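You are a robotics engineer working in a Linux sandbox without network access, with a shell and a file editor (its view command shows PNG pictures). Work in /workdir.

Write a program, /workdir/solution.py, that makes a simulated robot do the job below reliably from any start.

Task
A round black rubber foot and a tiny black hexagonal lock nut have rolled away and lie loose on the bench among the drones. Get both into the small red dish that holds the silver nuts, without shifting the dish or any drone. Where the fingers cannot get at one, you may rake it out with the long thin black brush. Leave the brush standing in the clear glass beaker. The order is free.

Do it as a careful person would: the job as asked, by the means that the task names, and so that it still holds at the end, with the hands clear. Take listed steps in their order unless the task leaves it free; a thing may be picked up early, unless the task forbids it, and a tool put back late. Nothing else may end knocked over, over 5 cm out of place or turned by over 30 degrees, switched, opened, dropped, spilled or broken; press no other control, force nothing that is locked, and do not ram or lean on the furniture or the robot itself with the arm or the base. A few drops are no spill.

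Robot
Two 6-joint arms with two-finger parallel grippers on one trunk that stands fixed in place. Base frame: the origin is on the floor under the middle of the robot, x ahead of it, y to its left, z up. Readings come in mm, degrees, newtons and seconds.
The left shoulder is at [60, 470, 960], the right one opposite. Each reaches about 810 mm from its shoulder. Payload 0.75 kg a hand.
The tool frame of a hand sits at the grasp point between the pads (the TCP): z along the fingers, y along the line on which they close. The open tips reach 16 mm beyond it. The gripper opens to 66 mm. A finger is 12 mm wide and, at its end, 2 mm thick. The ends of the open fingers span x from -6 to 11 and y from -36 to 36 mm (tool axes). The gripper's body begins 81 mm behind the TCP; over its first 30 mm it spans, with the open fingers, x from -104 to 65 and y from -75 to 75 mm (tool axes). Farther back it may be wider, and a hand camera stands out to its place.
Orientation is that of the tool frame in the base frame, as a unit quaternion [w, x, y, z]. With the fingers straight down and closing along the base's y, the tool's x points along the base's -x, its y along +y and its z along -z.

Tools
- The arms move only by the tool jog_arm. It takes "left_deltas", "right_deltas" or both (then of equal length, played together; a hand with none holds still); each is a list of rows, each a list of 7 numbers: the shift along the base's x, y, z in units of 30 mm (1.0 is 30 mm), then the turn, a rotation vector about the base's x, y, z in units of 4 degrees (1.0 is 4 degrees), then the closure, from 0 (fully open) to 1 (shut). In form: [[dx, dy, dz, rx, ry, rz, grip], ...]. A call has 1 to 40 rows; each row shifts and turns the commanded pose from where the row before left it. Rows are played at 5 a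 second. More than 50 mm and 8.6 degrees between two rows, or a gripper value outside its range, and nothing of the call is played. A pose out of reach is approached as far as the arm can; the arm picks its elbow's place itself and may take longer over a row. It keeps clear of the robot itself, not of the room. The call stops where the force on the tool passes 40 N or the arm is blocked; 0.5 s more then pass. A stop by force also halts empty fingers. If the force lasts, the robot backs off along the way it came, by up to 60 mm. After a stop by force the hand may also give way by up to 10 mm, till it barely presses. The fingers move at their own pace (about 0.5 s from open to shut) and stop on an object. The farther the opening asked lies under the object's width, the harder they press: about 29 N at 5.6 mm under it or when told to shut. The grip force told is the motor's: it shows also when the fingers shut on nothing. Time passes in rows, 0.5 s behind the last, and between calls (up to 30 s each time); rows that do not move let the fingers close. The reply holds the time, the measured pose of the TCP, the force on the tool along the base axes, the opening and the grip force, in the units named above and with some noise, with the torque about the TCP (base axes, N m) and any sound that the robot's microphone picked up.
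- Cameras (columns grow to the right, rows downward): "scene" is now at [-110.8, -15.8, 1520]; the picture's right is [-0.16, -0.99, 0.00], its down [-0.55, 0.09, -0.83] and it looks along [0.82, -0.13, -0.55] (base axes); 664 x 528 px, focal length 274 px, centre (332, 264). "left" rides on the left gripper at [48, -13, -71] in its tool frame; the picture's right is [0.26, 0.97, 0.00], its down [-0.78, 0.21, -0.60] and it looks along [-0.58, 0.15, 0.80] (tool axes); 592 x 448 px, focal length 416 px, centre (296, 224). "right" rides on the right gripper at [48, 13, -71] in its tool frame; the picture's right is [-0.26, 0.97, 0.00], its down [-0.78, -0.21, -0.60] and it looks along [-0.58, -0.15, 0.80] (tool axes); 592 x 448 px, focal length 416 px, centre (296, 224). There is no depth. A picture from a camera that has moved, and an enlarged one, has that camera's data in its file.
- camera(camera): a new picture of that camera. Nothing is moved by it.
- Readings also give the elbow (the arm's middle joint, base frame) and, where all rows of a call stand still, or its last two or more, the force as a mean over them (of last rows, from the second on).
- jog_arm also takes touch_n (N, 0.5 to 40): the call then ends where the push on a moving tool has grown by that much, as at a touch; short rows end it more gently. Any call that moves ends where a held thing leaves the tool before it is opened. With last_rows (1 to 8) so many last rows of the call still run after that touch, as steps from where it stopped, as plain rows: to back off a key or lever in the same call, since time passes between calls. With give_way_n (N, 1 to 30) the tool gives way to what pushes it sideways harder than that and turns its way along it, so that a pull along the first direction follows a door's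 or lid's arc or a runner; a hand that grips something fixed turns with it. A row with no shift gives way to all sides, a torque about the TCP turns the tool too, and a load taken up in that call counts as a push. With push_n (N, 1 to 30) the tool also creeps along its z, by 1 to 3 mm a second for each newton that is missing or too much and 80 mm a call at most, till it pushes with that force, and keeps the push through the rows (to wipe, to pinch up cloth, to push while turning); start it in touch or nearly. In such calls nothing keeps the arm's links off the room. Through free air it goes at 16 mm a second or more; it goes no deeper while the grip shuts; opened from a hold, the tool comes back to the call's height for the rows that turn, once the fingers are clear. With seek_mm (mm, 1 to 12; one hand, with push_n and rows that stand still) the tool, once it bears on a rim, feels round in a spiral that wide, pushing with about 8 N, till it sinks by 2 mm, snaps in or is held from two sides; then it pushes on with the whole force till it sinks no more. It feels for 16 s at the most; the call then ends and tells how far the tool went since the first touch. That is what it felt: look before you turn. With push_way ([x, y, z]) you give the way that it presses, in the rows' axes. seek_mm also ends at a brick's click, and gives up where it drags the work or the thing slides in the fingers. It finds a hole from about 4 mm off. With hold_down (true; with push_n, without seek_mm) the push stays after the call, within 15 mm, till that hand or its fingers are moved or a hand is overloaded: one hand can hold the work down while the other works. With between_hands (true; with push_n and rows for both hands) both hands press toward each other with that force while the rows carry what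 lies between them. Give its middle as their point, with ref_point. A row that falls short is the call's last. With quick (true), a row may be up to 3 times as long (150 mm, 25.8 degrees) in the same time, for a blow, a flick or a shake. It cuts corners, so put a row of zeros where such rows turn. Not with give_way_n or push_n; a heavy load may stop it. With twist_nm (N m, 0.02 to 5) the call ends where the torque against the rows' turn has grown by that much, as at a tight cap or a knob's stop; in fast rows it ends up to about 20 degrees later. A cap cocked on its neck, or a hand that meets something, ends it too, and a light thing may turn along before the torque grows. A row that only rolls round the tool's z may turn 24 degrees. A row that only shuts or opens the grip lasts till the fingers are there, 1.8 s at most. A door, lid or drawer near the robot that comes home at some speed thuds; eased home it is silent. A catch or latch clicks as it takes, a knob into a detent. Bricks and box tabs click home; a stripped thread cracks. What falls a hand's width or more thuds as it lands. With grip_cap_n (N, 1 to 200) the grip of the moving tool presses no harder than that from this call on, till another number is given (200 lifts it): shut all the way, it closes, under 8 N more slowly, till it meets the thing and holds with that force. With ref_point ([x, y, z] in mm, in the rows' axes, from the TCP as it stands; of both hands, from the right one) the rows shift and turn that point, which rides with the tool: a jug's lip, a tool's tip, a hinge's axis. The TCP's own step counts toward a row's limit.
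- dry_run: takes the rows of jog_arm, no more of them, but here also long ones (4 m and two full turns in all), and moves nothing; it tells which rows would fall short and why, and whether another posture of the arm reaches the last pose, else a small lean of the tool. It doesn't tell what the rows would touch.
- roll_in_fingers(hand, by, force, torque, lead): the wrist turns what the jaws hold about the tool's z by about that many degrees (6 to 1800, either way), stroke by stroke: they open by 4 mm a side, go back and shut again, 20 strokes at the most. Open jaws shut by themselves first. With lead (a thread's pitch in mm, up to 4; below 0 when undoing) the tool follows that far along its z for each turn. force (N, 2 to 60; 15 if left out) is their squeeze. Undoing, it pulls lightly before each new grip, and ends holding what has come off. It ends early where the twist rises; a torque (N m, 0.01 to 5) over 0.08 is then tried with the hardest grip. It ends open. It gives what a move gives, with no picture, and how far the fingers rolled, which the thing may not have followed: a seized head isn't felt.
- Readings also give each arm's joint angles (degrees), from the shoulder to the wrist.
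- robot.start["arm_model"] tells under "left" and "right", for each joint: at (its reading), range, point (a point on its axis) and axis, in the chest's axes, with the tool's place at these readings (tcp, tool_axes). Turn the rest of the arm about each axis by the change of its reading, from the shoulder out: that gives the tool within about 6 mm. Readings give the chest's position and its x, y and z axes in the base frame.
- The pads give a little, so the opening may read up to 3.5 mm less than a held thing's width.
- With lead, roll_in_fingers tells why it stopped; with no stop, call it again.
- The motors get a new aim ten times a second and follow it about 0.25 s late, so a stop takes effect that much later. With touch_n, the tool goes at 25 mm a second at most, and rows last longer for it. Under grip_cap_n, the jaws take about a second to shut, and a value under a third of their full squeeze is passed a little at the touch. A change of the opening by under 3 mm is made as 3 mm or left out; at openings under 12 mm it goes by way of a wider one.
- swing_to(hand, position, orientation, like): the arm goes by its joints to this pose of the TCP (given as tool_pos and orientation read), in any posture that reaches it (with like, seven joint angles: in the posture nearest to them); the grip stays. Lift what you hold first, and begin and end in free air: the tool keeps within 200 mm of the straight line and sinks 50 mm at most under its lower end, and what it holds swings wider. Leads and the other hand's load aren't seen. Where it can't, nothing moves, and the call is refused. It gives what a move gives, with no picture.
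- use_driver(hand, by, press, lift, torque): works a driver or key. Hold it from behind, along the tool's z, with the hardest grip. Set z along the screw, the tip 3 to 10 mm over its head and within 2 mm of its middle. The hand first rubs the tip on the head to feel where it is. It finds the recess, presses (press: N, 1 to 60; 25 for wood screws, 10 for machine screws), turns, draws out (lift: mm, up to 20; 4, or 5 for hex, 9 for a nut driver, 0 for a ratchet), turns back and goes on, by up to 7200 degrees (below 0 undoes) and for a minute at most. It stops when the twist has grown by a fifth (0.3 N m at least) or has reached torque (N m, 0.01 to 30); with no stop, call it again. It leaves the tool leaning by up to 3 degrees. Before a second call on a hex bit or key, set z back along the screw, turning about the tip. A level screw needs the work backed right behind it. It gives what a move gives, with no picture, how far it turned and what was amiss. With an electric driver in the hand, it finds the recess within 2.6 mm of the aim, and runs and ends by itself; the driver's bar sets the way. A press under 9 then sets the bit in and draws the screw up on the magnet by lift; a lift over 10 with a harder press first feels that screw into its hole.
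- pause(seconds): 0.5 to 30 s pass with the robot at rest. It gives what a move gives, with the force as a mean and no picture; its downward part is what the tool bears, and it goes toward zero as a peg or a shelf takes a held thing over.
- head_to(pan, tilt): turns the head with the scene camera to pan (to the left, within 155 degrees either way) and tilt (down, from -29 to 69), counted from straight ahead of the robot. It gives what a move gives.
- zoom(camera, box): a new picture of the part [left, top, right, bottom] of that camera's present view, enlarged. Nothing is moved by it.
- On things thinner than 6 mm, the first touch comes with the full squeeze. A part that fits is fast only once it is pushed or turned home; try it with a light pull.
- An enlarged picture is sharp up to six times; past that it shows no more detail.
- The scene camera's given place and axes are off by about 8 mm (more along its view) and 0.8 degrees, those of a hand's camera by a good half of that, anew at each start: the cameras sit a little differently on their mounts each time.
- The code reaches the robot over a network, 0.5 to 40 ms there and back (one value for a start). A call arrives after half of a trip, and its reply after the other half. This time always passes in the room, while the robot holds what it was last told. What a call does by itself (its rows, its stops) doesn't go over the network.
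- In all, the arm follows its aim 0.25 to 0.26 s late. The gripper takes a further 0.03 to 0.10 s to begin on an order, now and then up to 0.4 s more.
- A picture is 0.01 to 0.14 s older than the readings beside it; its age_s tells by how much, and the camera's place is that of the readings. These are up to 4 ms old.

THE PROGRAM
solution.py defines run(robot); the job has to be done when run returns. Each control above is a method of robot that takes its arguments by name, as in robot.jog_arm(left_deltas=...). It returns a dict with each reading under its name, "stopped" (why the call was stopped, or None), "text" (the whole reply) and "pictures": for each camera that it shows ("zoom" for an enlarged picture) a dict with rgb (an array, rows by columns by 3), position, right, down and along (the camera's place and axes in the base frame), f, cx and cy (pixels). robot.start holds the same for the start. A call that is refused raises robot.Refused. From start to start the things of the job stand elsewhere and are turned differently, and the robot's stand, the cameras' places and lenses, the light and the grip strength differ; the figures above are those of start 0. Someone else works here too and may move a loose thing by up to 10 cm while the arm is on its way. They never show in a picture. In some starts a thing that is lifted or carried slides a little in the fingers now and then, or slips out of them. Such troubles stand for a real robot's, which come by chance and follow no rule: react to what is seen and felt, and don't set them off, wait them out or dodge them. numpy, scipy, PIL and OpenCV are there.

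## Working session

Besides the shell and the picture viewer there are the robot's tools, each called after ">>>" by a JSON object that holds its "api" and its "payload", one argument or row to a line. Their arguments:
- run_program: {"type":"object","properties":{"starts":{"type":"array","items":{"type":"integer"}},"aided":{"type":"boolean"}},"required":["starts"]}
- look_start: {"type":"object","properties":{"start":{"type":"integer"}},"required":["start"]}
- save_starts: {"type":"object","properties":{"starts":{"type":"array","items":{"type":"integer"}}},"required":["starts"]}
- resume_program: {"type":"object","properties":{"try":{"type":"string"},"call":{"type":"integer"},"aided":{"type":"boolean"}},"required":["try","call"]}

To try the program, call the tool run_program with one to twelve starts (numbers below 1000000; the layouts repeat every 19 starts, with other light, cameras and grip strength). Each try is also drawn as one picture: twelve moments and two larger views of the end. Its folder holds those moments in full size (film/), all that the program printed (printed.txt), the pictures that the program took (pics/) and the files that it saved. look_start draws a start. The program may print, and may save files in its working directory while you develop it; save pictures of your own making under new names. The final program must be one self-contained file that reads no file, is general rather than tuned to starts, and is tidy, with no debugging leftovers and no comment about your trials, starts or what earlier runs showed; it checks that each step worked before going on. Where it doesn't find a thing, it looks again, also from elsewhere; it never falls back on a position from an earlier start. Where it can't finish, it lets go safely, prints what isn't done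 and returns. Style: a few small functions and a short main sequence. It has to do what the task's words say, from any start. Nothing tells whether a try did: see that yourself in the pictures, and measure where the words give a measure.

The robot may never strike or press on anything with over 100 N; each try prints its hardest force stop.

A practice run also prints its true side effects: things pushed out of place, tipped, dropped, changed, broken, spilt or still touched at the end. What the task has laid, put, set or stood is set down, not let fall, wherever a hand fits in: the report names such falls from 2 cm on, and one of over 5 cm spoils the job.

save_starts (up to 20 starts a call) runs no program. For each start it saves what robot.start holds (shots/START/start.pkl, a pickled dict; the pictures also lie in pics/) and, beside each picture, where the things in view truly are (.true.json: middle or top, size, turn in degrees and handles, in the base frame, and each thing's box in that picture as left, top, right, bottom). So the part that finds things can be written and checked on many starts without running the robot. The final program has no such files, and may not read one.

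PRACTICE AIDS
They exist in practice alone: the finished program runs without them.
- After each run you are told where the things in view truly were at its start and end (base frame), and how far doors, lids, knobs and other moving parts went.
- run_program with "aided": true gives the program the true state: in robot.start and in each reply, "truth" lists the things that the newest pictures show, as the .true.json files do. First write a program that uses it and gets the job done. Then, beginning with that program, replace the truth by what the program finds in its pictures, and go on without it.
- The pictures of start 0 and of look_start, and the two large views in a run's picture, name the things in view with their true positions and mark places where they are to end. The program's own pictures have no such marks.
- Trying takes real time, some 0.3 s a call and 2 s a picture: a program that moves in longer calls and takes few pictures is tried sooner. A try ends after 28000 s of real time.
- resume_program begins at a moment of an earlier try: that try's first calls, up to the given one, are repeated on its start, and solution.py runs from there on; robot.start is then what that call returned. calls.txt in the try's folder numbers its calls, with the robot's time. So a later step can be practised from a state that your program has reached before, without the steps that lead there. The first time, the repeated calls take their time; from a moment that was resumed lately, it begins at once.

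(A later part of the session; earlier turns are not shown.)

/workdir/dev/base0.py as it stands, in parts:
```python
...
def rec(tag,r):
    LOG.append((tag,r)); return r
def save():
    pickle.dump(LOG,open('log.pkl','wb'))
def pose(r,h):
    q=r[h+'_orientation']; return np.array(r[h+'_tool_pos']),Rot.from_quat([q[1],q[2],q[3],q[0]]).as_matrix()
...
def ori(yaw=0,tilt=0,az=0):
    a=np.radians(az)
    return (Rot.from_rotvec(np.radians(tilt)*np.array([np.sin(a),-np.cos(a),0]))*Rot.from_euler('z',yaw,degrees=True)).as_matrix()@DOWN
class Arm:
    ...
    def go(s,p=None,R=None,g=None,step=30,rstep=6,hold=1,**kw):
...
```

View /tmp/a.png

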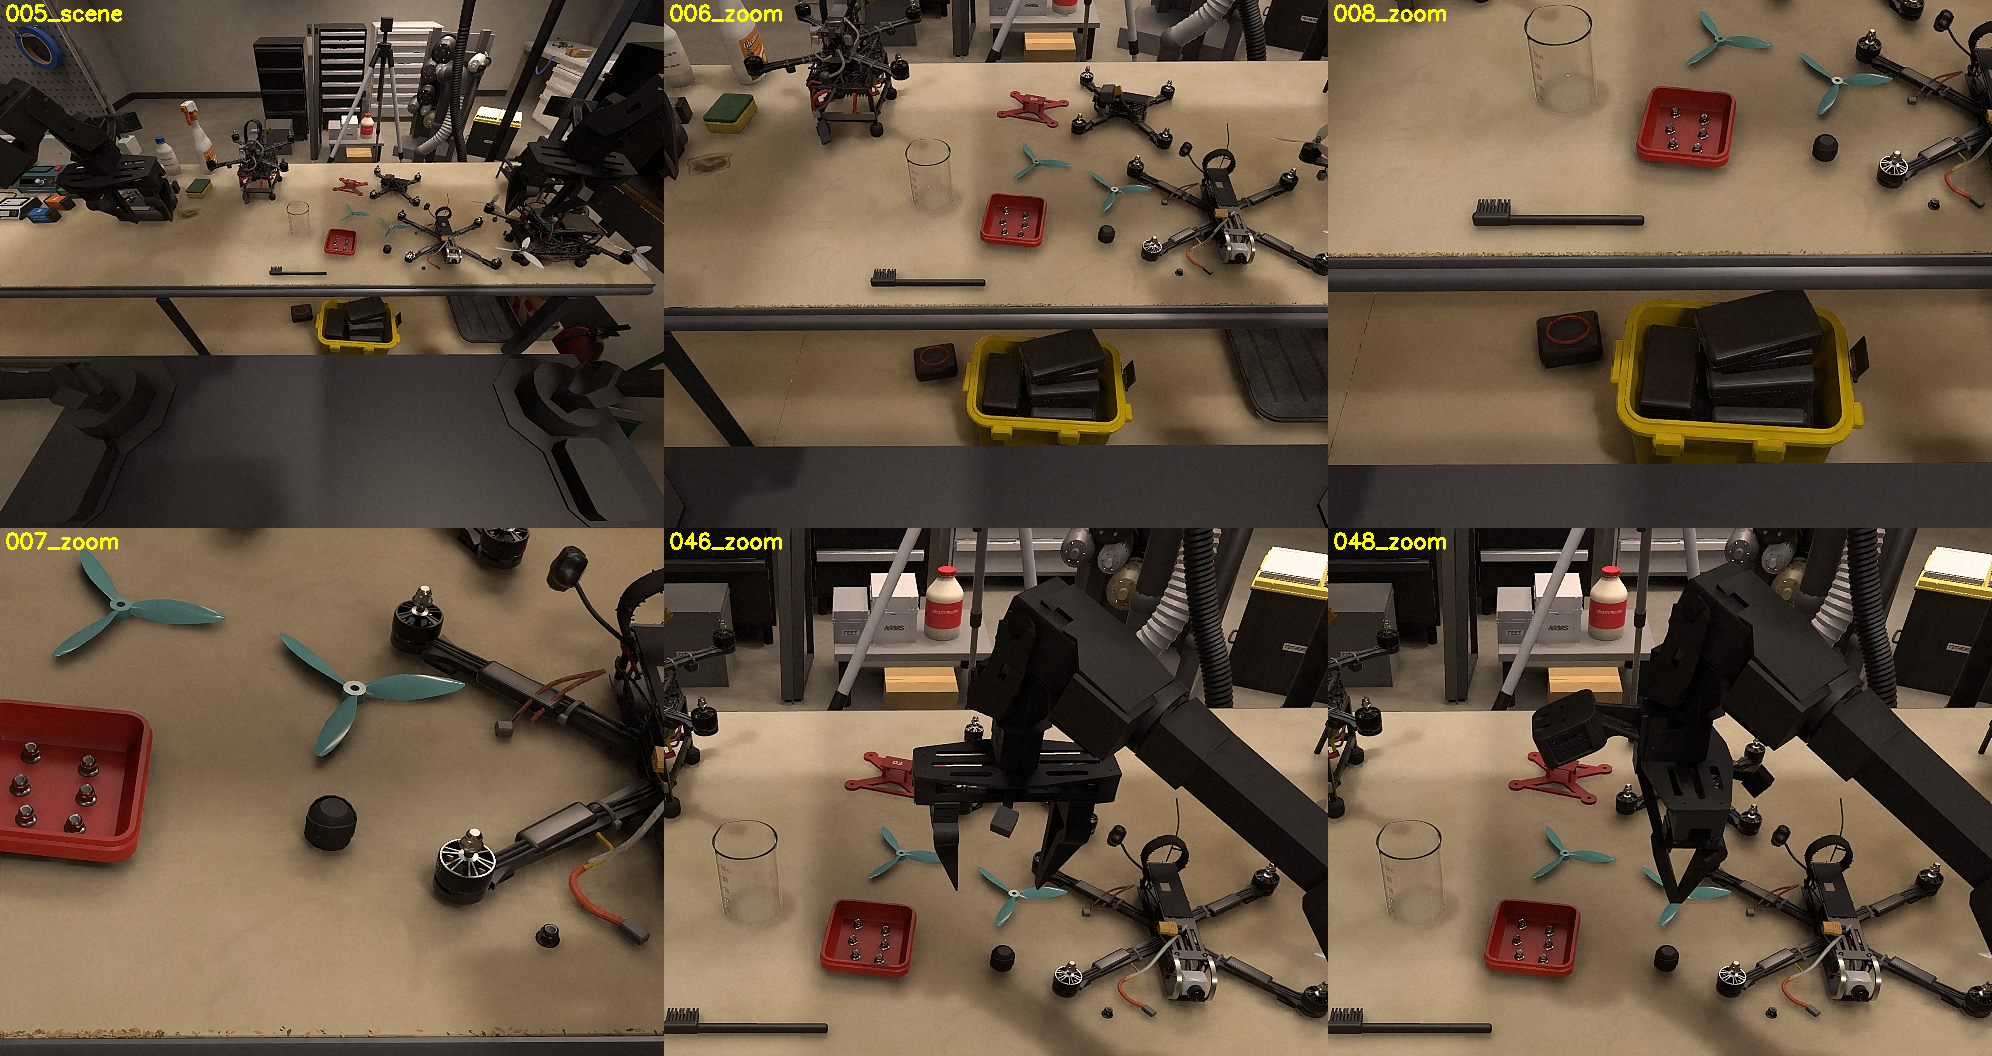

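View /tmp/b.png

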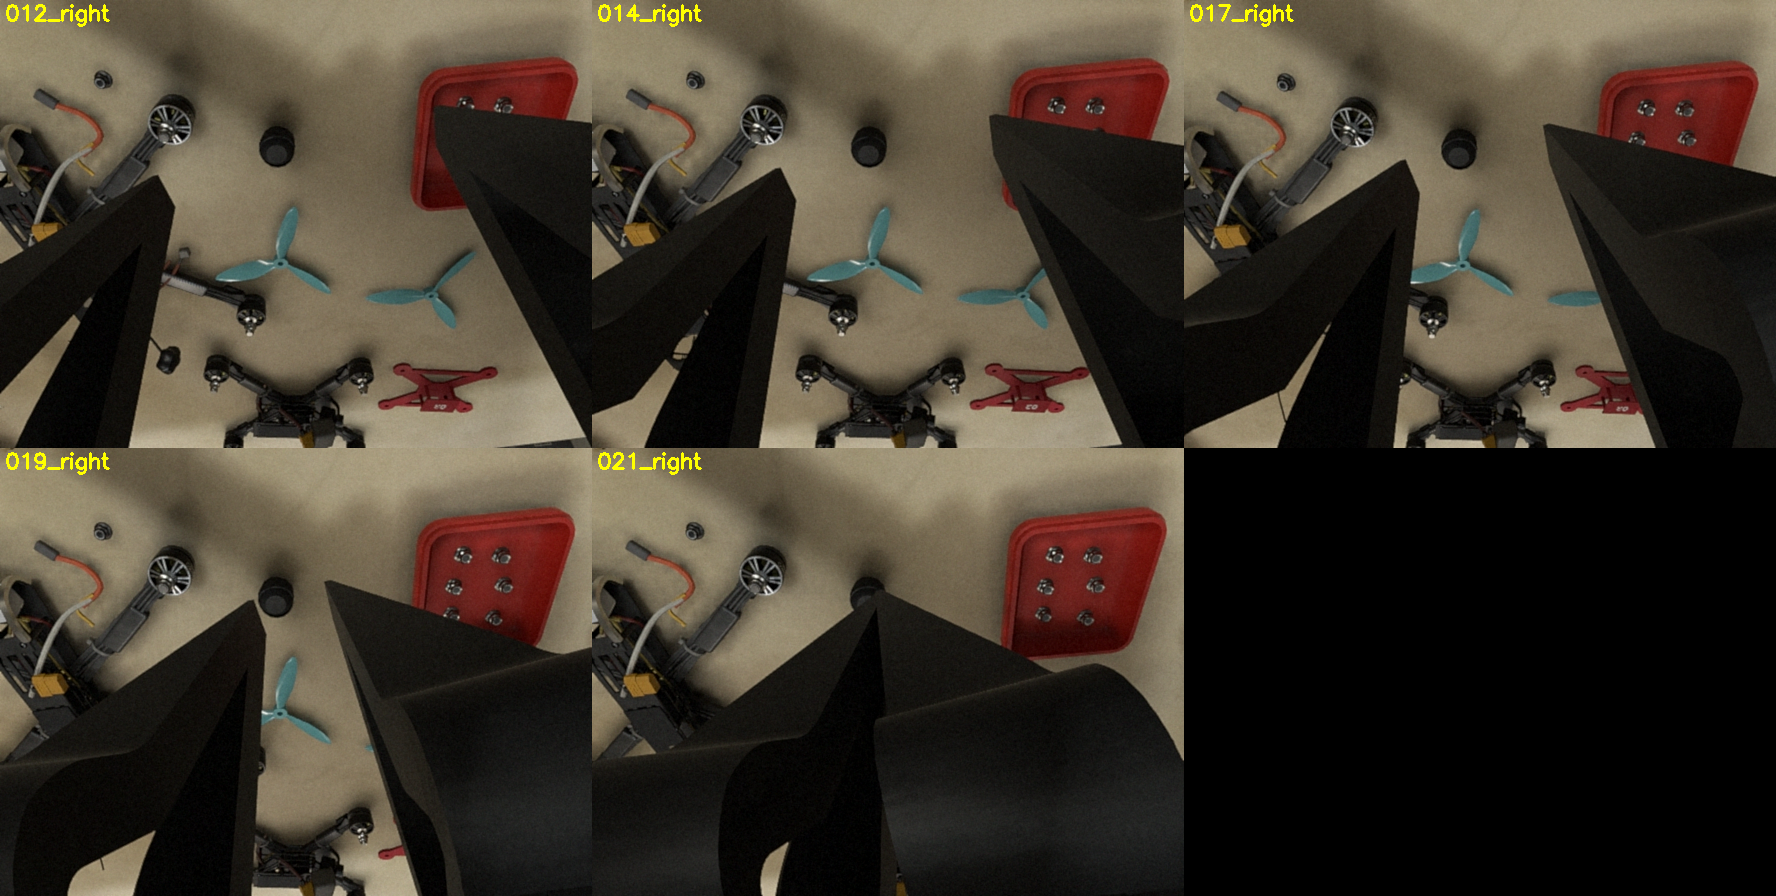

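```bash
cd /workdir; python3 - <<'E'
import pickle,numpy as np,json
L=pickle.load(open('runs/002_start0/log.pkl','rb'))
for i,(t,r) in enumerate(L[:14]):
    print(i,t,[k for k in r.keys() if not k.startswith(('left','right'))], type(r.get('truth')), len(r.get('truth') or []))
print(json.dumps(L[11][1]['truth'])[:2500])
print(json.dumps(L[6][1]['truth'])[:1500])
print(L[11][1].keys())
from scipy.spatial.transform import Rotation as Rot
r=L[10][1]; p=L[11][1]['pictures']['right']
q=r['right_orientation'];R=Rot.from_quat([q[1],q[2],q[3],q[0]]).as_matrix();t=np.array(r['right_tool_pos'])
C=np.array([p['right'],p['down'],p['along']]).T
print((R.T@C).round(4),R.T@(p['position']-t))
c=R.T@(p['position']-t)
for uv in [(158,176),(174,207),(436,108),(436,140)]:
    d=R.T@C@np.array([(uv[0]-296)/415.5,(uv[1]-224)/415.5,1]); print(c+d*(16-c[2])/d[2])
E
```

```text
0 start ['stopped', 'text', 'clock', 'chest position', 'chest axes', 'head pan, tilt', 'truth', 'pictures', 'arm_model'] <class 'list'> 16
1 go ['stopped', 'text', 'clock', 'chest position', 'chest axes', 'head pan, tilt', 'truth', 'pictures', 'cmd'] <class 'list'> 16
2 go ['stopped', 'text', 'clock', 'chest position', 'chest axes', 'head pan, tilt', 'truth', 'pictures', 'cmd'] <class 'list'> 15
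3 head ['stopped', 'text', 'clock', 'chest position', 'chest axes', 'head pan, tilt', 'truth', 'pictures'] <class 'list'> 15
4 cam ['stopped', 'text', 'taken', 'truth', 'pictures'] <class 'list'> 14
5 zoom ['stopped', 'text', '2.00 times; it has an f, cx and cy of its own', 'truth', 'pictures'] <class 'list'> 14
6 zoom ['stopped', 'text', '5.98 times; it has an f, cx and cy of its own', 'truth', 'pictures'] <class 'list'> 14
7 zoom ['stopped', 'text', '2.99 times; it has an f, cx and cy of its own', 'truth', 'pictures'] <class 'list'> 14
8 zoom ['stopped', 'text', '5.28 times; it has an f, cx and cy of its own', 'truth', 'pictures'] <class 'list'> 14
9 zoom ['stopped', 'text', '1.90 times; it has an f, cx and cy of its own', 'truth', 'pictures'] <class 'list'> 14
10 go ['stopped', 'text', 'clock', 'chest position', 'chest axes', 'head pan, tilt', 'truth', 'pictures', 'cmd'] <class 'list'> 16
11 cam ['stopped', 'text', 'taken', 'truth', 'pictures'] <class 'list'> 16
12 go ['stopped', 'text', 'clock', 'chest position', 'chest axes', 'head pan, tilt', 'truth', 'pictures', 'cmd'] <class 'list'> 16
13 cam ['stopped', 'text', 'taken', 'truth', 'pictures'] <class 'list'> 16
[{"name": "rubber foot", "centre": [480.0, -165.0, 911.0], "size": [25.0, 25.0, 23.0], "yaw": -97.0, "tilt": 0, "foot_top_z": [900.0, 923.0]}, {"name": "nut dish", "centre": [513.0, -24.0, 911.0], "size": [102.0, 92.0, 22.0], "yaw": 171.0, "tilt": 0, "foot_top_z": [900.0, 922.0]}, {"name": "lock nut", "centre": [410.0, -263.0, 904.0], "size": [11.0, 10.0, 8.0], "yaw": -70.0, "tilt": 0, "foot_top_z": [900.0, 908.0]}, {"name": "flux brush", "centre": [397.0, 102.0, 906.0], "size": [164.0, 14.0, 26.0], "yaw": -90.0, "tilt": 90, "foot_top_z": [898.0, 914.0], "handles": [[388.0, 75.0, 906.0]]}, {"name": "lab beaker",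 "centre": [582.0, 111.0, 947.0], "size": [75.0, 71.0, 95.0], "yaw": -136.0, "tilt": 0, "foot_top_z": [900.0, 995.0]}, {"name": "propeller nut", "centre": [441.0, -225.0, 938.0], "size": [11.0, 10.0, 8.0], "yaw": -90.0, "tilt": 0, "foot_top_z": [934.0, 941.0]}, {"name": "long-range drone motor", "centre": [441.0, -225.0, 920.0], "moves": "turns", "axis": [0.0, 0.0, 1.0], "pivot": [441.0, -225.0, 910.0], "now": 0.0, "shut_open": [0.0, 360.0]}, {"name": "spare nut", "centre": [487.0, -34.0, 906.0], "size": [11.0, 10.0, 8.0], "yaw": -154.0, "tilt": 0, "foot_top_z": [902.0, 910.0]}, {"name": "spare nut", "centre": [510.0, -41.0, 906.0], "size": [11.0, 10.0, 8.0], "yaw": -140.0, "tilt": 0, "foot_top_z": [902.0, 910.0]}, {"name": "spare nut", "centre": [494.0, -9.0, 906.0], "size": [11.0, 10.0, 8.0], "yaw": 177.0, "tilt": 0, "foot_top_z": [902.0, 910.0]}, {"name": "spare nut", "centre": [533.0, -43.0, 906.0], "size": [11.0, 10.0, 8.0], "yaw": -174.0, "tilt": 0, "foot_top_z": [902.0, 910.0]}, {"name": "spare nut", "centre": [518.0, -6.0, 906.0], "size": [11.0, 10.0, 8.0], "yaw": -166.0, "tilt": 0, "foot_top_z": [902.0, 910.0]}, {"name": "spare nut", "centre": [544.0, -12.0, 906.0], "size": [11.0, 10.0, 8.0], "yaw": -170.0, "tilt": 0, "foot_top_z": [902.0, 910.0]}, {"name": "propeller", "centre": [582.0, -191.0, 904.0], "size": [98.0, 110.0, 8.0], "yaw": 157.0, "tilt": 0, "foot_top_z": [900.0, 908.0]}, {"name": "propeller nut", "centre": [640.0, -236.0, 938.0], "size": [11.0, 10.0, 8.0], "yaw": -90.0, "tilt": 0, "foot_top_z": [934.0, 941.0]}, {"name": "long-range drone", "centre": [535.0, -355.0, 945.0], "size": [279.0, 269.0, 89.0], "yaw": -94.0, "tilt": 0, "foot_top_z": [900.0, 989.0]}]
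[{"name": "rubber foot", "centre": [480.0, -165.0, 911.0], "size": [25.0, 25.0, 23.0], "yaw": -97.0, "tilt": 0, "foot_top_z": [900.0, 923.0]}, {"name": "nut dish", "centre": [513.0, -24.0, 911.0], "size": [102.0, 92.0, 22.0], "yaw": 171.0, "tilt": 0, "foot_top_z": [900.0, 922.0]}, {"name": "lock nut", "centre": [410.0, -263.0, 904.0], "size": [11.0, 10.0, 8.0], "yaw": -70.0, "tilt": 0, "foot_top_z": [900.0, 908.0]}, {"name": "flux brush", "centre": [397.0, 102.0, 906.0], "size": [164.0, 14.0, 26.0], "yaw": -90.0, "tilt": 90, "foot_top_z": [898.0, 914.0], "handles": [[388.0, 75.0, 906.0]]}, {"name": "lab beaker", "centre": [582.0, 111.0, 947.0], "size": [75.0, 71.0, 95.0], "yaw": -136.0, "tilt": 0, "foot_top_z": [900.0, 995.0]}, {"name": "screw-on propeller", "centre": [373.0, -475.0, 1000.0], "size": [109.0, 113.0, 8.0], "yaw": -90.0, "tilt": 0, "foot_top_z": [996.0, 1004.0]}, {"name": "cargo drone motor", "centre": [379.0, -486.0, 987.0], "moves": "turns", "axis": [0.0, 0.0, 1.0], "pivot": [379.0, -486.0, 976.0], "now": -0.0, "shut_open": [0.0, 360.0]}, {"name": "propeller nut", "centre": [412.0, -468.0, 938.0], "size": [11.0, 10.0, 8.0], "yaw": -90.0, "tilt": 0, "foot_top_z": [934.0, 941.0]}, {"name": "propeller nut", "centre": [441.0, -225.0, 938.0], "size": [11.0, 10.0, 8.0], "yaw": -90.0, "tilt": 0, "foot_top_z": [934.0, 941.0]}, {"name": "long-range drone motor", "centre": [412.0, -468.0, 920.0], "moves": "turns", "axis": [0.0, 0.0, 1.0], "pivot": [412.0, -468.0, 910.0]
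dict_keys(['stopped', 'text', 'taken', 'truth', 'pictures'])
[[-2.572e-01 -7.762e-01 -5.758e-01]
 [ 9.664e-01 -2.061e-01 -1.536e-01]
 [ 6.000e-04 -5.959e-01  8.031e-01]] [ 47.0108149   12.36971297 -70.34567139]
[  7.31843282 -32.28151195  16.        ]
[ -1.891515   -32.40083727  16.        ]
[ 7.3154887  32.81116824 16.        ]
[-0.24443282 32.34284189 16.        ]
```

```bash
cd /workdir; cat > dev/pnp0.py <<'E'
import json,pickle,numpy as np
from scipy.spatial.transform import Rotation as Rot
from scipy.optimize import least_squares
np.set_printoptions(suppress=True,linewidth=200)
for s in range(19):
    st=pickle.load(open(f'shots/{s}/start.pkl','rb'))
    for c in ['right','left','scene']:
        p=st['pictures'][c]; C=np.array([p['right'],p['down'],p['along']]).T
        T=json.load(open(f'shots/{s}/pics/000_{c}.true.json'))['things']
        X=[];U=[]
        for t in T:
            if 'box' in t and 'size' in t and max(t['size'])<30:
                b=t['box']
                if b[0]>1 and b[1]>1 and b[2]<p['rgb'].shape[1]-1 and b[3]<p['rgb'].shape[0]-1:
                    X.append(t['centre']);U.append([(b[0]+b[2])/2,(b[1]+b[3])/2])
        if c!='scene':
            q=st[c+'_orientation'];R=Rot.from_quat([q[1],q[2],q[3],q[0]]).as_matrix();t=np.array(st[c+'_tool_pos'])
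            ct=R.T@(p['position']-t)
        if len(X)<5 or c=='scene': continue
        X=np.array(X);U=np.array(U)
        def res(v):
            Y=(X-p['position']-v[:3])@(Rot.from_rotvec(v[3:],degrees=True).as_matrix()@C)
            return (Y[:,:2]/Y[:,2:]*p['f']+[p['cx'],p['cy']]-U).ravel()
        o=least_squares(res,np.zeros(6))
        print(s,c,len(X),'cam in tool',ct.round(1),(R.T@C[:,2]).round(3),'res0',res(np.zeros(6)).reshape(-1,2).mean(0).round(1),'fit',o.x.round(1),np.std(o.fun).round(2))
E
python3 dev/pnp0.py
```

```text
0 right 9 cam in tool [ 46.9  12.7 -70.2] [-0.576 -0.154  0.803] res0 [ 8.8 10.5] fit [-2.6 -6.6  4.3  1.7 -1.5  0.4] 0.45
2 right 10 cam in tool [ 49.4  13.2 -70.4] [-0.575 -0.153  0.803] res0 [19.5 -5.6] fit [-11.   -1.4   3.7   1.6  -0.8   2.8] 0.4
4 right 7 cam in tool [ 49.3  11.6 -70.2] [-0.576 -0.154  0.803] res0 [5.8 0.9] fit [ 3.3 -2.   4.8  0.5  0.5  1.2] 0.4
5 right 5 cam in tool [ 49.4  13.2 -70.4] [-0.577 -0.154  0.802] res0 [-4.3 -1.4] fit [-0.  -8.4  5.5  1.1  0.8 -0.6] 0.35
7 right 8 cam in tool [ 47.1  12.3 -70.3] [-0.577 -0.152  0.802] res0 [2.6 3.3] fit [-0.1 -4.7 10.7 -0.1  0.3  1.5] 0.27
10 right 5 cam in tool [ 49.   12.7 -70.5] [-0.577 -0.154  0.802] res0 [-14.1   4.1] fit [ 0.9  0.2  5.2 -1.1  0.3 -1.7] 0.67
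11 right 9 cam in tool [ 48.9  13.4 -70.3] [-0.578 -0.154  0.801] res0 [-6.  -0.5] fit [-1.4  8.6 -6.2  0.8 -0.7 -3.5] 0.34
14 right 5 cam in tool [ 47.4  12.1 -70.1] [-0.576 -0.153  0.803] res0 [-4.8 -3.4] fit [-11.5   0.8  -2.1   0.   -1.1  -1.1] 0.29
15 right 6 cam in tool [ 48.6  13.9 -70.6] [-0.577 -0.152  0.802] res0 [-25.8  17.8] fit [ 3.6  5.7 -6.7 -1.8 -2.1 -5.9] 0.78
```

```bash
cd /workdir; cat > dev/kin0.py <<'E'
import numpy as np
from scipy.spatial.transform import Rotation as Rot
class Kin:
    def __init__(s,start,h):
        m=start['arm_model'][h]; k=[0,1,3,4,5,6]; s.k=k
        s.at=np.array(m['at'])[k]; s.ax=np.array(m['axis'])[k]; s.ax/=np.linalg.norm(s.ax,axis=1)[:,None]
        s.pt=np.array(m['point'])[k]+[0,0,960]; s.rng=np.array(m['range'])[k]
        s.tcp=np.array(m['tcp'])+[0,0,960]; s.R0=Rot.from_matrix(np.array(m['tool_axes']).T).as_matrix()
    def fk(s,q,full=False):
        R=np.eye(3);t=np.zeros(3);A=[];P=[]
        Rs=Rot.from_rotvec(s.ax*np.radians(q-s.at)[:,None]).as_matrix()
        for a,p,r in zip(s.ax,s.pt,Rs):
            A.append(R@a);P.append(R@p+t)
            t=t+R@(p-r@p);R=R@r
        p,Q=R@s.tcp+t,R@s.R0
        return (p,Q,np.array(A),np.array(P)) if full else (p,Q)
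    def ik(s,p,R,q):
        q=np.array(q,float)
        for _ in range(50):
            a,Q,A,P=s.fk(q,True)
            e=np.r_[p-a,200*Rot.from_matrix(R@Q.T).as_rotvec()]
            if np.abs(e).max()<1e-3:break
            J=np.c_[np.cross(A,a-P),200*A].T
            d=np.degrees(np.linalg.solve(J.T@J+1*np.eye(6),J.T@e))
            q+=d*min(1,15/np.abs(d).max())
        return q
E
python3 - <<'E'
import sys;sys.path.insert(0,'dev')
import pickle,numpy as np
from kin0 import *
from base0 import pose
np.set_printoptions(suppress=True,linewidth=200,precision=2)
L=pickle.load(open('runs/002_start0/log.pkl','rb'))
K={h:Kin(L[0][1],h) for h in('left','right')}
for t,r in L:
    if t!='go':continue
    h,p,R,g=r['cmd'];k=K[h];q=np.array(r[h+'_joint angles'])[k.k]
    a,Q=k.fk(q);pm,Rm=pose(r,h)
    qm=k.ik(pm,Rm,q);qc=k.ik(p,R,q)
    print(a-pm,Rot.from_matrix(Q@Rm.T).as_rotvec(degrees=True),'qc',qc,'lag',qc-qm)
E
```

```text
[ 0.03 -0.43  0.25] [-0.06 -0.04 -0.04] qc [ 34.62 -23.92  87.26  -1.2  101.73  34.18] lag [ 0.48 -0.69  1.   -0.48 -0.9   0.21]
[ 0.   -0.37  0.01] [-0.01  0.1  -0.04] qc [ 38.17 -24.79  83.55  -2.17 106.41  37.24] lag [ 0.83 -1.27  1.81 -0.59 -1.1   0.38]
[-0.07 -0.31 -0.24] [-0.09  0.07 -0.14] qc [ 45.    30.03  38.49   0.03 111.5   44.97] lag [ 0.49  1.45 -1.99 -0.09  0.78  0.68]
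[-0.32  0.11 -0.  ] [-0.09 -0.05 -0.04] qc [ 45.    30.03  38.49   0.03 111.5   44.97] lag [ 0.48  1.32 -1.68 -0.17  0.53  0.64]
[-0.43  0.09 -0.09] [-0.08  0.11 -0.04] qc [ 45.    30.03  38.49   0.03 111.5   44.97] lag [ 0.43  1.4  -1.9  -0.35  0.66  0.65]
[-0.25  0.25  0.15] [-0.01 -0.08  0.1 ] qc [ 45.    30.03  38.49   0.03 111.5   44.97] lag [ 0.47  1.19 -1.47 -0.43  0.36  0.31]
[-0.39  0.02  0.63] [-0.01 -0.08  0.1 ] qc [ 45.    30.03  38.49   0.03 111.5   44.97] lag [ 0.46  1.17 -1.43 -0.43  0.34  0.3 ]
[-0.24  0.27  0.53] [ 0.06 -0.04  0.1 ] qc [ 45.    30.03  38.49   0.03 111.5   44.97] lag [ 0.43  1.23 -1.51 -0.35  0.44  0.31]
[ 0.15  0.05 -0.11] [ 0.01 -0.09  0.09] qc [ 45.    29.34  40.71   0.03 109.98  44.97] lag [ 0.41  0.48 -0.68 -0.43 -0.05  0.27]
[ 0.18 -0.52 -0.44] [-0.08  0.01 -0.13] qc [ 45.    28.73  42.75   0.03 108.55  44.97] lag [ 0.36 -0.12  0.13 -0.42 -0.41  0.34]
[-0.28  0.41  0.04] [-0.01 -0.06 -0.02] qc [ 45.    29.34  40.71   0.03 109.98  44.97] lag [ 0.38  0.53 -1.49 -0.43  0.55  0.35]
[ 0.08  0.36 -0.55] [-0.08 -0.01  0.09] qc [ 45.    30.03  38.49   0.03 111.5   44.97] lag [ 0.35  1.03 -1.57 -0.43  0.61  0.31]
[-0.46  0.2   0.3 ] [-0.08 -0.01 -0.01] qc [ 44.83  30.58  37.54   0.03 111.9   44.8 ] lag [ 0.21  0.92 -1.49 -0.44  0.65  0.17]
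[-0.04  0.11 -0.45] [-0.15  0.06  0.01] qc [ 44.66  31.15  36.56   0.03 112.32  44.63] lag [ 0.1   0.9  -1.22 -0.44  0.39 -0.06]
[-0.02  0.31  0.77] [ 0.1  -0.08  0.01] qc [ 44.5   31.73  35.53   0.03 112.76  44.47] lag [ 0.02  0.56 -0.67 -0.35  0.11 -0.12]
[ 0.09  0.03 -0.15] [-0.04  0.07  0.01] qc [ 44.66  31.15  36.56   0.03 112.32  44.63] lag [ 0.15  0.07 -0.72 -0.35  0.16  0.02]
[-0.19  0.05 -0.46] [0.02 0.02 0.01] qc [ 44.83  30.58  37.54   0.03 111.9   44.8 ] lag [ 0.34 -0.73  0.13 -0.34 -0.38  0.21]
[-0.21 -0.17 -0.01] [-0.08 -0.   -0.01] qc [ 45.    30.03  38.49   0.03 111.5   44.97] lag [ 0.32 -1.1   0.15 -0.43 -0.27  0.28]
[ 0.01 -0.36  0.47] [-0.01 -0.07 -0.01] qc [ 45.17  30.58  37.54   0.03 111.9   45.14] lag [ 0.36 -0.6  -0.7  -0.43  0.09  0.32]
[0.03 0.13 0.56] [ 0.11 -0.08 -0.01] qc [ 45.33  31.15  36.56   0.03 112.32  45.3 ] lag [ 0.33 -0.01 -1.06 -0.35  0.26  0.32]
[-0.07  0.12 -0.49] [-0.02  0.16  0.11] qc [ 45.5   31.73  35.53   0.03 112.76  45.47] lag [ 0.28  0.65 -1.47 -0.26  0.58  0.18]
[-0.07  0.12 -0.49] [-0.02  0.16  0.11] qc [ 45.33  31.15  36.56   0.03 112.32  45.3 ] lag [ 0.11  0.07 -0.44 -0.26  0.14  0.01]
[-0.19  0.1   0.3 ] [ 0.08 -0.06  0.12] qc [ 45.17  30.58  37.54   0.03 111.9   45.14] lag [ 0.08 -0.63 -0.12 -0.35 -0.22 -0.16]
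[-0.3   0.01 -0.11] [-0.08 -0.    0.12] qc [ 45.    30.03  38.49   0.03 111.5   44.97] lag [ 0.05 -1.08  0.14 -0.44 -0.27 -0.22]
[-0.05  0.36 -0.12] [-0.01 -0.07  0.12] qc [ 45.    30.03  38.49   0.03 111.5   44.97] lag [ 0.06 -1.06  0.09 -0.44 -0.25 -0.21]
[-0.17  0.34 -0.51] [-0.08 -0.    0.12] qc [ 45.    30.03  38.49   0.03 111.5   44.97] lag [ 0.07 -1.01  0.   -0.44 -0.2  -0.2 ]
[-0.19  0.07  0.25] [0.   0.02 0.08] qc [ 45.    30.01  38.53  -0.04 111.49 -45.05] lag [ 0.42 -1.06  2.03 -1.12 -2.23 -0.5 ]
```

```bash
cd /workdir; python3 - <<'E'
import sys;sys.path.insert(0,'dev')
import pickle,numpy as np
from kin0 import *
from base0 import pose
np.set_printoptions(suppress=True,linewidth=200,precision=2)
L=pickle.load(open('runs/002_start0/log.pkl','rb'))
K={h:Kin(L[0][1],h) for h in('left','right')}
for t,r in L:
    if t!='go':continue
    h,p,R,g=r['cmd'];k=K[h];q=np.array(r[h+'_joint angles'])[k.k]
    a,Q,A,P=k.fk(q,True);pm,Rm=pose(r,h)
    qm=k.ik(pm,Rm,q);qc=k.ik(p,R,q)
    J=np.c_[np.cross(A,a-P)/1000,A]
    tau=-J@np.r_[r[h+'_wrist_force'],r[h+'_moment']]
    print('q',qm,'lag',qc-qm,'tau',tau)
print(L[10][1]['text'])
E
```

```text
q [ 34.14 -23.22  86.26  -0.72 102.63  33.96] lag [ 0.48 -0.69  1.   -0.48 -0.9   0.21] tau [-0.34  0.5   4.22 -0.17  2.15 -0.03]
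q [ 37.33 -23.52  81.73  -1.58 107.5   36.86] lag [ 0.83 -1.27  1.81 -0.59 -1.1   0.38] tau [-0.38  0.16  4.46 -0.2   2.43 -0.08]
q [ 44.51  28.58  40.48   0.12 110.72  44.28] lag [ 0.49  1.45 -1.99 -0.09  0.78  0.68] tau [ 0.24 -3.32 -6.85  0.15 -5.32  0.01]
q [ 44.52  28.72  40.17   0.21 110.98  44.32] lag [ 0.48  1.32 -1.68 -0.17  0.53  0.64] tau [ 0.37 -3.08 -6.17  0.17 -4.73  0.01]
q [ 44.56  28.63  40.39   0.38 110.84  44.31] lag [ 0.43  1.4  -1.9  -0.35  0.66  0.65] tau [ 0.49  0.79 -0.14  0.3  -0.91 -0.05]
q [ 44.53  28.84  39.96   0.47 111.15  44.66] lag [ 0.47  1.19 -1.47 -0.43  0.36  0.31] tau [ 0.03 -3.29 -6.36  0.01 -4.84  0.06]
q [ 44.54  28.87  39.92   0.47 111.17  44.67] lag [ 0.46  1.17 -1.43 -0.43  0.34  0.3 ] tau [-0.2  -1.81 -4.3  -0.05 -3.58 -0.  ]
q [ 44.56  28.8   40.     0.38 111.06  44.66] lag [ 0.43  1.23 -1.51 -0.35  0.44  0.31] tau [ 0.15 -0.36 -0.56  0.09 -0.47 -0.01]
q [ 44.58  28.85  41.39   0.46 110.03  44.7 ] lag [ 0.41  0.48 -0.68 -0.43 -0.05  0.27] tau [0.24 2.9  3.73 0.09 2.02 0.04]
q [ 44.64  28.85  42.62   0.46 108.96  44.63] lag [ 0.36 -0.12  0.13 -0.42 -0.41  0.34] tau [0.46 3.06 4.19 0.15 2.37 0.05]
q [ 44.62  28.81  42.2    0.46 109.43  44.61] lag [ 0.38  0.53 -1.49 -0.43  0.55  0.35] tau [-0.15 -3.03 -5.8   0.01 -4.2   0.04]
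q [ 44.65  29.    40.06   0.47 110.89  44.66] lag [ 0.35  1.03 -1.57 -0.43  0.61  0.31] tau [ 0.03 -3.6  -6.8   0.04 -5.12  0.04]
q [ 44.62  29.66  39.03   0.47 111.26  44.63] lag [ 0.21  0.92 -1.49 -0.44  0.65  0.17] tau [-0.16 -3.8  -7.12 -0.06 -5.47 -0.01]
q [ 44.56  30.24  37.78   0.47 111.93  44.69] lag [ 0.1   0.9  -1.22 -0.44  0.39 -0.06] tau [-0.68 -3.16 -6.29 -0.17 -5.1  -0.08]
q [ 44.48  31.17  36.21   0.38 112.65  44.58] lag [ 0.02  0.56 -0.67 -0.35  0.11 -0.12] tau [-0.34 -3.96 -6.79 -0.11 -5.28 -0.05]
q [ 44.51  31.08  37.28   0.38 112.16  44.61] lag [ 0.15  0.07 -0.72 -0.35  0.16  0.02] tau [ 0.18  3.17  4.3   0.04  2.73 -0.02]
q [ 44.49  31.31  37.41   0.37 112.28  44.59] lag [ 0.34 -0.73  0.13 -0.34 -0.38  0.21] tau [0.06 3.07 5.09 0.01 3.68 0.01]
q [ 44.67  31.13  38.34   0.46 111.77  44.68] lag [ 0.32 -1.1   0.15 -0.43 -0.27  0.28] tau [0.28 2.53 5.62 0.09 4.63 0.03]
q [ 44.81  31.19  38.25   0.46 111.81  44.82] lag [ 0.36 -0.6  -0.7  -0.43  0.09  0.32] tau [ 0.05 -4.32 -4.8   0.01 -2.54  0.03]
q [ 45.    31.16  37.62   0.38 112.06  44.98] lag [ 0.33 -0.01 -1.06 -0.35  0.26  0.32] tau [ 0.54 -3.45 -4.76  0.27 -3.14  0.02]
q [ 45.22  31.08  37.     0.3  112.18  45.29] lag [ 0.28  0.65 -1.47 -0.26  0.58  0.18] tau [ 0.56 -4.32 -6.59  0.22 -4.7   0.08]
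q [ 45.22  31.08  37.     0.3  112.18  45.29] lag [ 0.11  0.07 -0.44 -0.26  0.14  0.01] tau [-0.54  1.75  2.33 -0.21  1.57  0.02]
q [ 45.08  31.21  37.66   0.38 112.12  45.3 ] lag [ 0.08 -0.63 -0.12 -0.35 -0.22 -0.16] tau [-0.4   2.71  5.08 -0.16  3.91 -0.03]
q [ 44.95  31.12  38.35   0.47 111.78  45.19] lag [ 0.05 -1.08  0.14 -0.44 -0.27 -0.22] tau [-0.32  3.03  5.77 -0.13  4.48 -0.03]
q [ 44.94  31.09  38.39   0.47 111.76  45.18] lag [ 0.06 -1.06  0.09 -0.44 -0.25 -0.21] tau [-0.59  2.6   5.24 -0.24  4.15 -0.06]
q [ 44.93  31.05  38.49   0.47 111.71  45.17] lag [ 0.07 -1.01  0.   -0.44 -0.2  -0.2 ] tau [ 0.07  2.66  5.11  0.02  3.96 -0.04]
q [ 44.58  31.07  36.5    1.08 113.72 -44.55] lag [ 0.42 -1.06  2.03 -1.12 -2.23 -0.5 ] tau [-0.16 -3.78 -6.84  0.09 -5.38 -0.07]
clock: 9.0
left_tool_pos: [270.8, 330.4, 1201.2]
left_orientation: [0.108, -0.002, 0.992, -0.066]
left_wrist_force: [5.8, -4.3, 6.4]
left_mean force: [5.14, -4.68, 6.96]
left_moment: [0.2, 0.14, 0.08]
left_opening: 65.9
left_finger_force: 0.0
left_joint angles: [34.0, -23.3, 0.0, 86.4, -0.7, 102.5, 34.0]
left_elbow: [7.0, 505.9, 1259.0]
right_tool_pos: [399.8, -135.5, 1102.4]
right_orientation: [0.001, -0.002, 1.0, 0.002]
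right_wrist_force: [-20.1, -20.5, -16.4]
right_mean force: [-17.96, -18.41, -15.71]
right_moment: [0.25, -0.34, 0.01]
right_opening: 65.9
right_finger_force: 0.1
right_joint angles: [44.5, 28.6, 0.0, 40.5, 0.1, 110.8, 44.4]
right_elbow: [200.1, -332.9, 1194.9]
right joints allow a turn about the tool's z of: [130.0, -220.0]
chest position: [-0.1, -0.1, 959.9]
chest axes: [[1.0, 0.0, 0.0], [0.0, 1.0, 0.0], [0.0, 0.0, 1.0]]
head pan, tilt: [0.0, 47.0]
```

```bash
cd /workdir; cat dev/base0.py dev/kin0.py > solution.py; cat >> solution.py <<'E'
def run(robot):
    rec('start',robot.start)
    L,A=Arm(robot,'left'),Arm(robot,'right')
    k=Kin(robot.start,'right')
    L.go([270,330,1200],ori(0,15,-30))
    r=A.go([400,-130,1050],ori(0),hold=2)
    print(robot.dry_run(right_deltas=[[0,0,-1,0,0,0,0]]))
    print(robot.dry_run(right_deltas=[[10,0,-1,0,0,0,0]]))
    q=k.ik(A.p,A.R,np.array(r['right_joint angles'])[k.k])
    for j,st in ((0,.3),(1,.6),(2,.6),(4,.6)):
        for s in [1]*5+[-1]*10+[1]*5:
            q[j]+=s*st
            p,R=k.fk(q);A.go(p,R,hold=1)
    for d in ([0,0,60],[60,0,0],[-60,0,0],[0,60,0],[0,-60,0],[0,0,-40]):
        A.go(np.array([400,-130,1050])+d,ori(0));A.go([400,-130,1050],ori(0),step=10)
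    for i in range(3): A.go(hold=10)
    A.go(R=ori(30));A.go(R=ori(0))
    A.go([400,-130,1080])
    r=robot.swing_to(hand='right',position=[400,-130,1050],orientation=[0,0,1,0]);print(r['text'])
    A.p=np.array([400,-130,1050.]);A.R=ori(0)
    A.go();A.go([400,-130,1045])
    save()
E
```

```text
(no output)
```

>>> {"api": "run_program", "payload": {
  "starts": [0],
  "aided": true
}}

```text
start 0: the program ran to its end; ended at 114 s after 105 calls; force stops 0; side effects: none; picture: runs/003_start0/film.png
truly, at the start (base frame, mm): rubber foot middle [480.0, -165.0, 911.0], turned -97.0 degrees; nut dish middle [513.0, -24.0, 911.0], turned 171.0 degrees; lock nut middle [410.0, -263.0, 904.0], turned -70.0 degrees; flux brush middle [397.0, 102.0, 906.0], turned -90.0 degrees; lab beaker middle [582.0, 111.0, 947.0], turned -136.0 degrees; propeller nut middle [441.0, -225.0, 938.0], turned -90.0 degrees; long-range drone motor middle [441.0, -225.0, 920.0], turned to 0.0 degrees (shut 0.0, open 360.0); spare nut middle [487.0, -34.0, 906.0], turned -154.0 degrees; spare nut middle [494.0, -9.0, 906.0], turned 177.0 degrees; spare nut middle [510.0, -41.0, 906.0], turned -140.0 degrees; spare nut middle [518.0, -6.0, 906.0], turned -166.0 degrees; spare nut middle [533.0, -43.0, 906.0], turned -174.0 degrees; spare nut middle [544.0, -12.0, 906.0], turned -170.0 degrees; screw-on propeller middle [373.0, -475.0, 1000.0], turned -90.0 degrees; cargo drone motor middle [379.0, -486.0, 987.0], turned to -0.0 degrees (shut 0.0, open 360.0); long-range drone middle [535.0, -355.0, 945.0], turned -94.0 degrees
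truly, at the end (base frame, mm): rubber foot middle [480.0, -165.0, 911.0], turned -97.0 degrees; nut dish middle [513.0, -24.0, 911.0], turned 171.0 degrees; lock nut middle [410.0, -263.0, 904.0], turned -70.0 degrees; flux brush middle [397.0, 102.0, 906.0], turned -90.0 degrees; lab beaker middle [582.0, 111.0, 947.0], turned -136.0 degrees; propeller nut middle [441.0, -225.0, 938.0], turned -90.0 degrees; long-range drone motor middle [441.0, -225.0, 920.0], turned to 0.0 degrees (shut 0.0, open 360.0); spare nut middle [533.0, -43.0, 906.0], turned -174.0 degrees; spare nut middle [518.0, -6.0, 906.0], turned -166.0 degrees; spare nut middle [544.0, -12.0, 906.0], turned -170.0 degrees; propeller middle [582.0, -191.0, 904.0], turned 157.0 degrees; propeller nut middle [640.0, -236.0, 938.0], turned -90.0 degrees; long-range drone middle [535.0, -355.0, 945.0], turned -94.0 degrees; long-range drone motor middle [640.0, -236.0, 920.0], turned to 0.0 degrees (shut 0.0, open 360.0); propeller middle [663.0, -60.0, 904.0], turned 142.0 degrees; long-range drone motor middle [412.0, -468.0, 920.0], turned to 0.0 degrees (shut 0.0, open 360.0)
truly, parts that move: long-range drone motor turns from 0 (shut) to 360 (open) degrees: 0 at the start, 0 to 0 on the way, 0 at the end; cargo drone motor turns from 0 (shut) to 360 (open) degrees: -0 at the start, -0 to -0 on the way, -0 at the end; long-range drone motor turns from 0 (shut) to 360 (open) degrees: 0 at the start, 0 to 0 on the way, 0 at the end; long-range drone motor turns from 0 (shut) to 360 (open) degrees: 0 at the start, 0 to 0 on the way, 0 at the end; long-range drone motor turns from 0 (shut) to 360 (open) degrees: 0 at the start, 0 to 0 on the way, 0 at the end
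] t 93.7 0.82
right cmd [ 400. -130. 1050.] err [-1.5 -4.4  1.1] [0.3 0.  0.1] F [-16.8, -17.7, -11.1] op 65.9 J [44.6, 24.6, 0.0, 57.2, 0.3, 98.0, 44.5] None [] t 95.7 1.43
right cmd [ 400. -130. 1010.] err [-0.2 -3.2  0.8] [0.1 0.2 0. ] F [8.8, 7.1, 7.5] op 65.9 J [44.6, 24.5, 0.0, 65.0, 0.3, 90.6, 44.6] None [] t 96.8 1.54
right cmd [ 400. -130. 1050.] err [-2.5 -4.2 -0.7] [0.1 0.2 0.1] F [-15.2, -15.5, -11.3] op 65.9 J [44.8, 24.6, 0.0, 57.5, 0.3, 98.0, 44.7] None [] t 98.3 1.13
right cmd [ 400. -130. 1050.] err [-2.4 -3.9 -0.2] [0.2 0.1 0.1] F [-12.1, -12.4, -8.6] op 65.9 J [44.8, 24.7, 0.0, 57.3, 0.3, 98.0, 44.7] None [] t 101.1 2.51
right cmd [ 400. -130. 1050.] err [-2.4 -3.6  0.1] [0.2 0.1 0.1] F [-12.5, -13.0, -8.2] op 65.9 J [44.8, 24.7, 0.0, 57.2, 0.3, 98.1, 44.7] None [] t 103.8 2.69
right cmd [ 400. -130. 1050.] err [-2.3 -3.4  0.4] [0.2 0.1 0.1] F [-10.5, -10.2, -6.9] op 65.9 J [44.8, 24.7, 0.0, 57.1, 0.3, 98.1, 44.7] None [] t 106.6 2.71
right cmd [ 400. -130. 1050.] err [-3.2 -2.5  1.6] [ 0.5  0.4 -0.2] F [-11.5, -10.0, -4.9] op 65.9 J [44.8, 24.9, 0.0, 56.7, 0.6, 98.5, 15.0] None [] t 108.3 2.37
right cmd [ 400. -130. 1050.] err [-1.6 -1.9  1.3] [0.5 0.2 0.2] F [2.1, 1.6, 4.5] op 65.9 J [44.8, 25.0, 0.0, 56.5, 0.5, 98.3, 44.6] None [] t 110.0 1.48
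right cmd [ 400. -130. 1080.] err [-1.6 -1.9  1.1] [0.5 0.2 0.2] F [-18.5, -18.8, -14.6] op 65.9 J [44.8, 26.9, 0.0, 47.6, 0.5, 105.4, 44.7] None [] t 111.0 1.02
clock: 111.9
left_tool_pos: [268.8, 332.1, 1203.4]
left_orientation: [0.112, -0.001, 0.991, -0.069]
left_wrist_force: [1.6, -0.8, 0.5]
left_moment: [0.02, 0.0, 0.02]
left_opening: 65.9
left_finger_force: 0.0
left_joint angles: [33.9, -24.0, 0.0, 86.6, -0.6, 102.4, 33.9]
left_elbow: [4.0, 508.0, 1257.9]
right_tool_pos: [401.1, -130.0, 1042.0]
right_orientation: [-0.008, -0.001, 1.0, -0.006]
right_wrist_force: [8.8, 8.6, 7.9]
right_moment: [-0.19, 0.33, 0.0]
right_opening: 65.9
right_finger_force: 0.1
right_joint angles: [44.8, 26.8, 0.0, 55.4, 0.2, 99.0, 44.8]
right_elbow: [193.9, -337.0, 1201.1]
chest position: [-0.1, -0.1, 959.9]
chest axes: [[1.0, 0.0, 0.0], [0.0, 1.0, 0.0], [0.0, 0.0, 1.0]]
head pan, tilt: [-9.3, 33.7]
right cmd [ 400. -130. 1050.] err [ 0.9  0.1 -8.5] [-0.7  0.9  0.1] F [8.4, 7.8, 7.6] op 65.9 J [44.9, 26.8, 0.0, 55.5, 0.1, 98.9, 44.8] None [] t 112.8 0.79
right cmd [ 400. -130. 1045.] err [  1.    0.4 -10.4] [-0.9  1.   0.1] F [10.7, 9.5, 8.2] op 65.9 J [44.9, 26.8, 0.0, 56.8, 0.1, 97.8, 44.8] None [] t 113.8 1.46
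```

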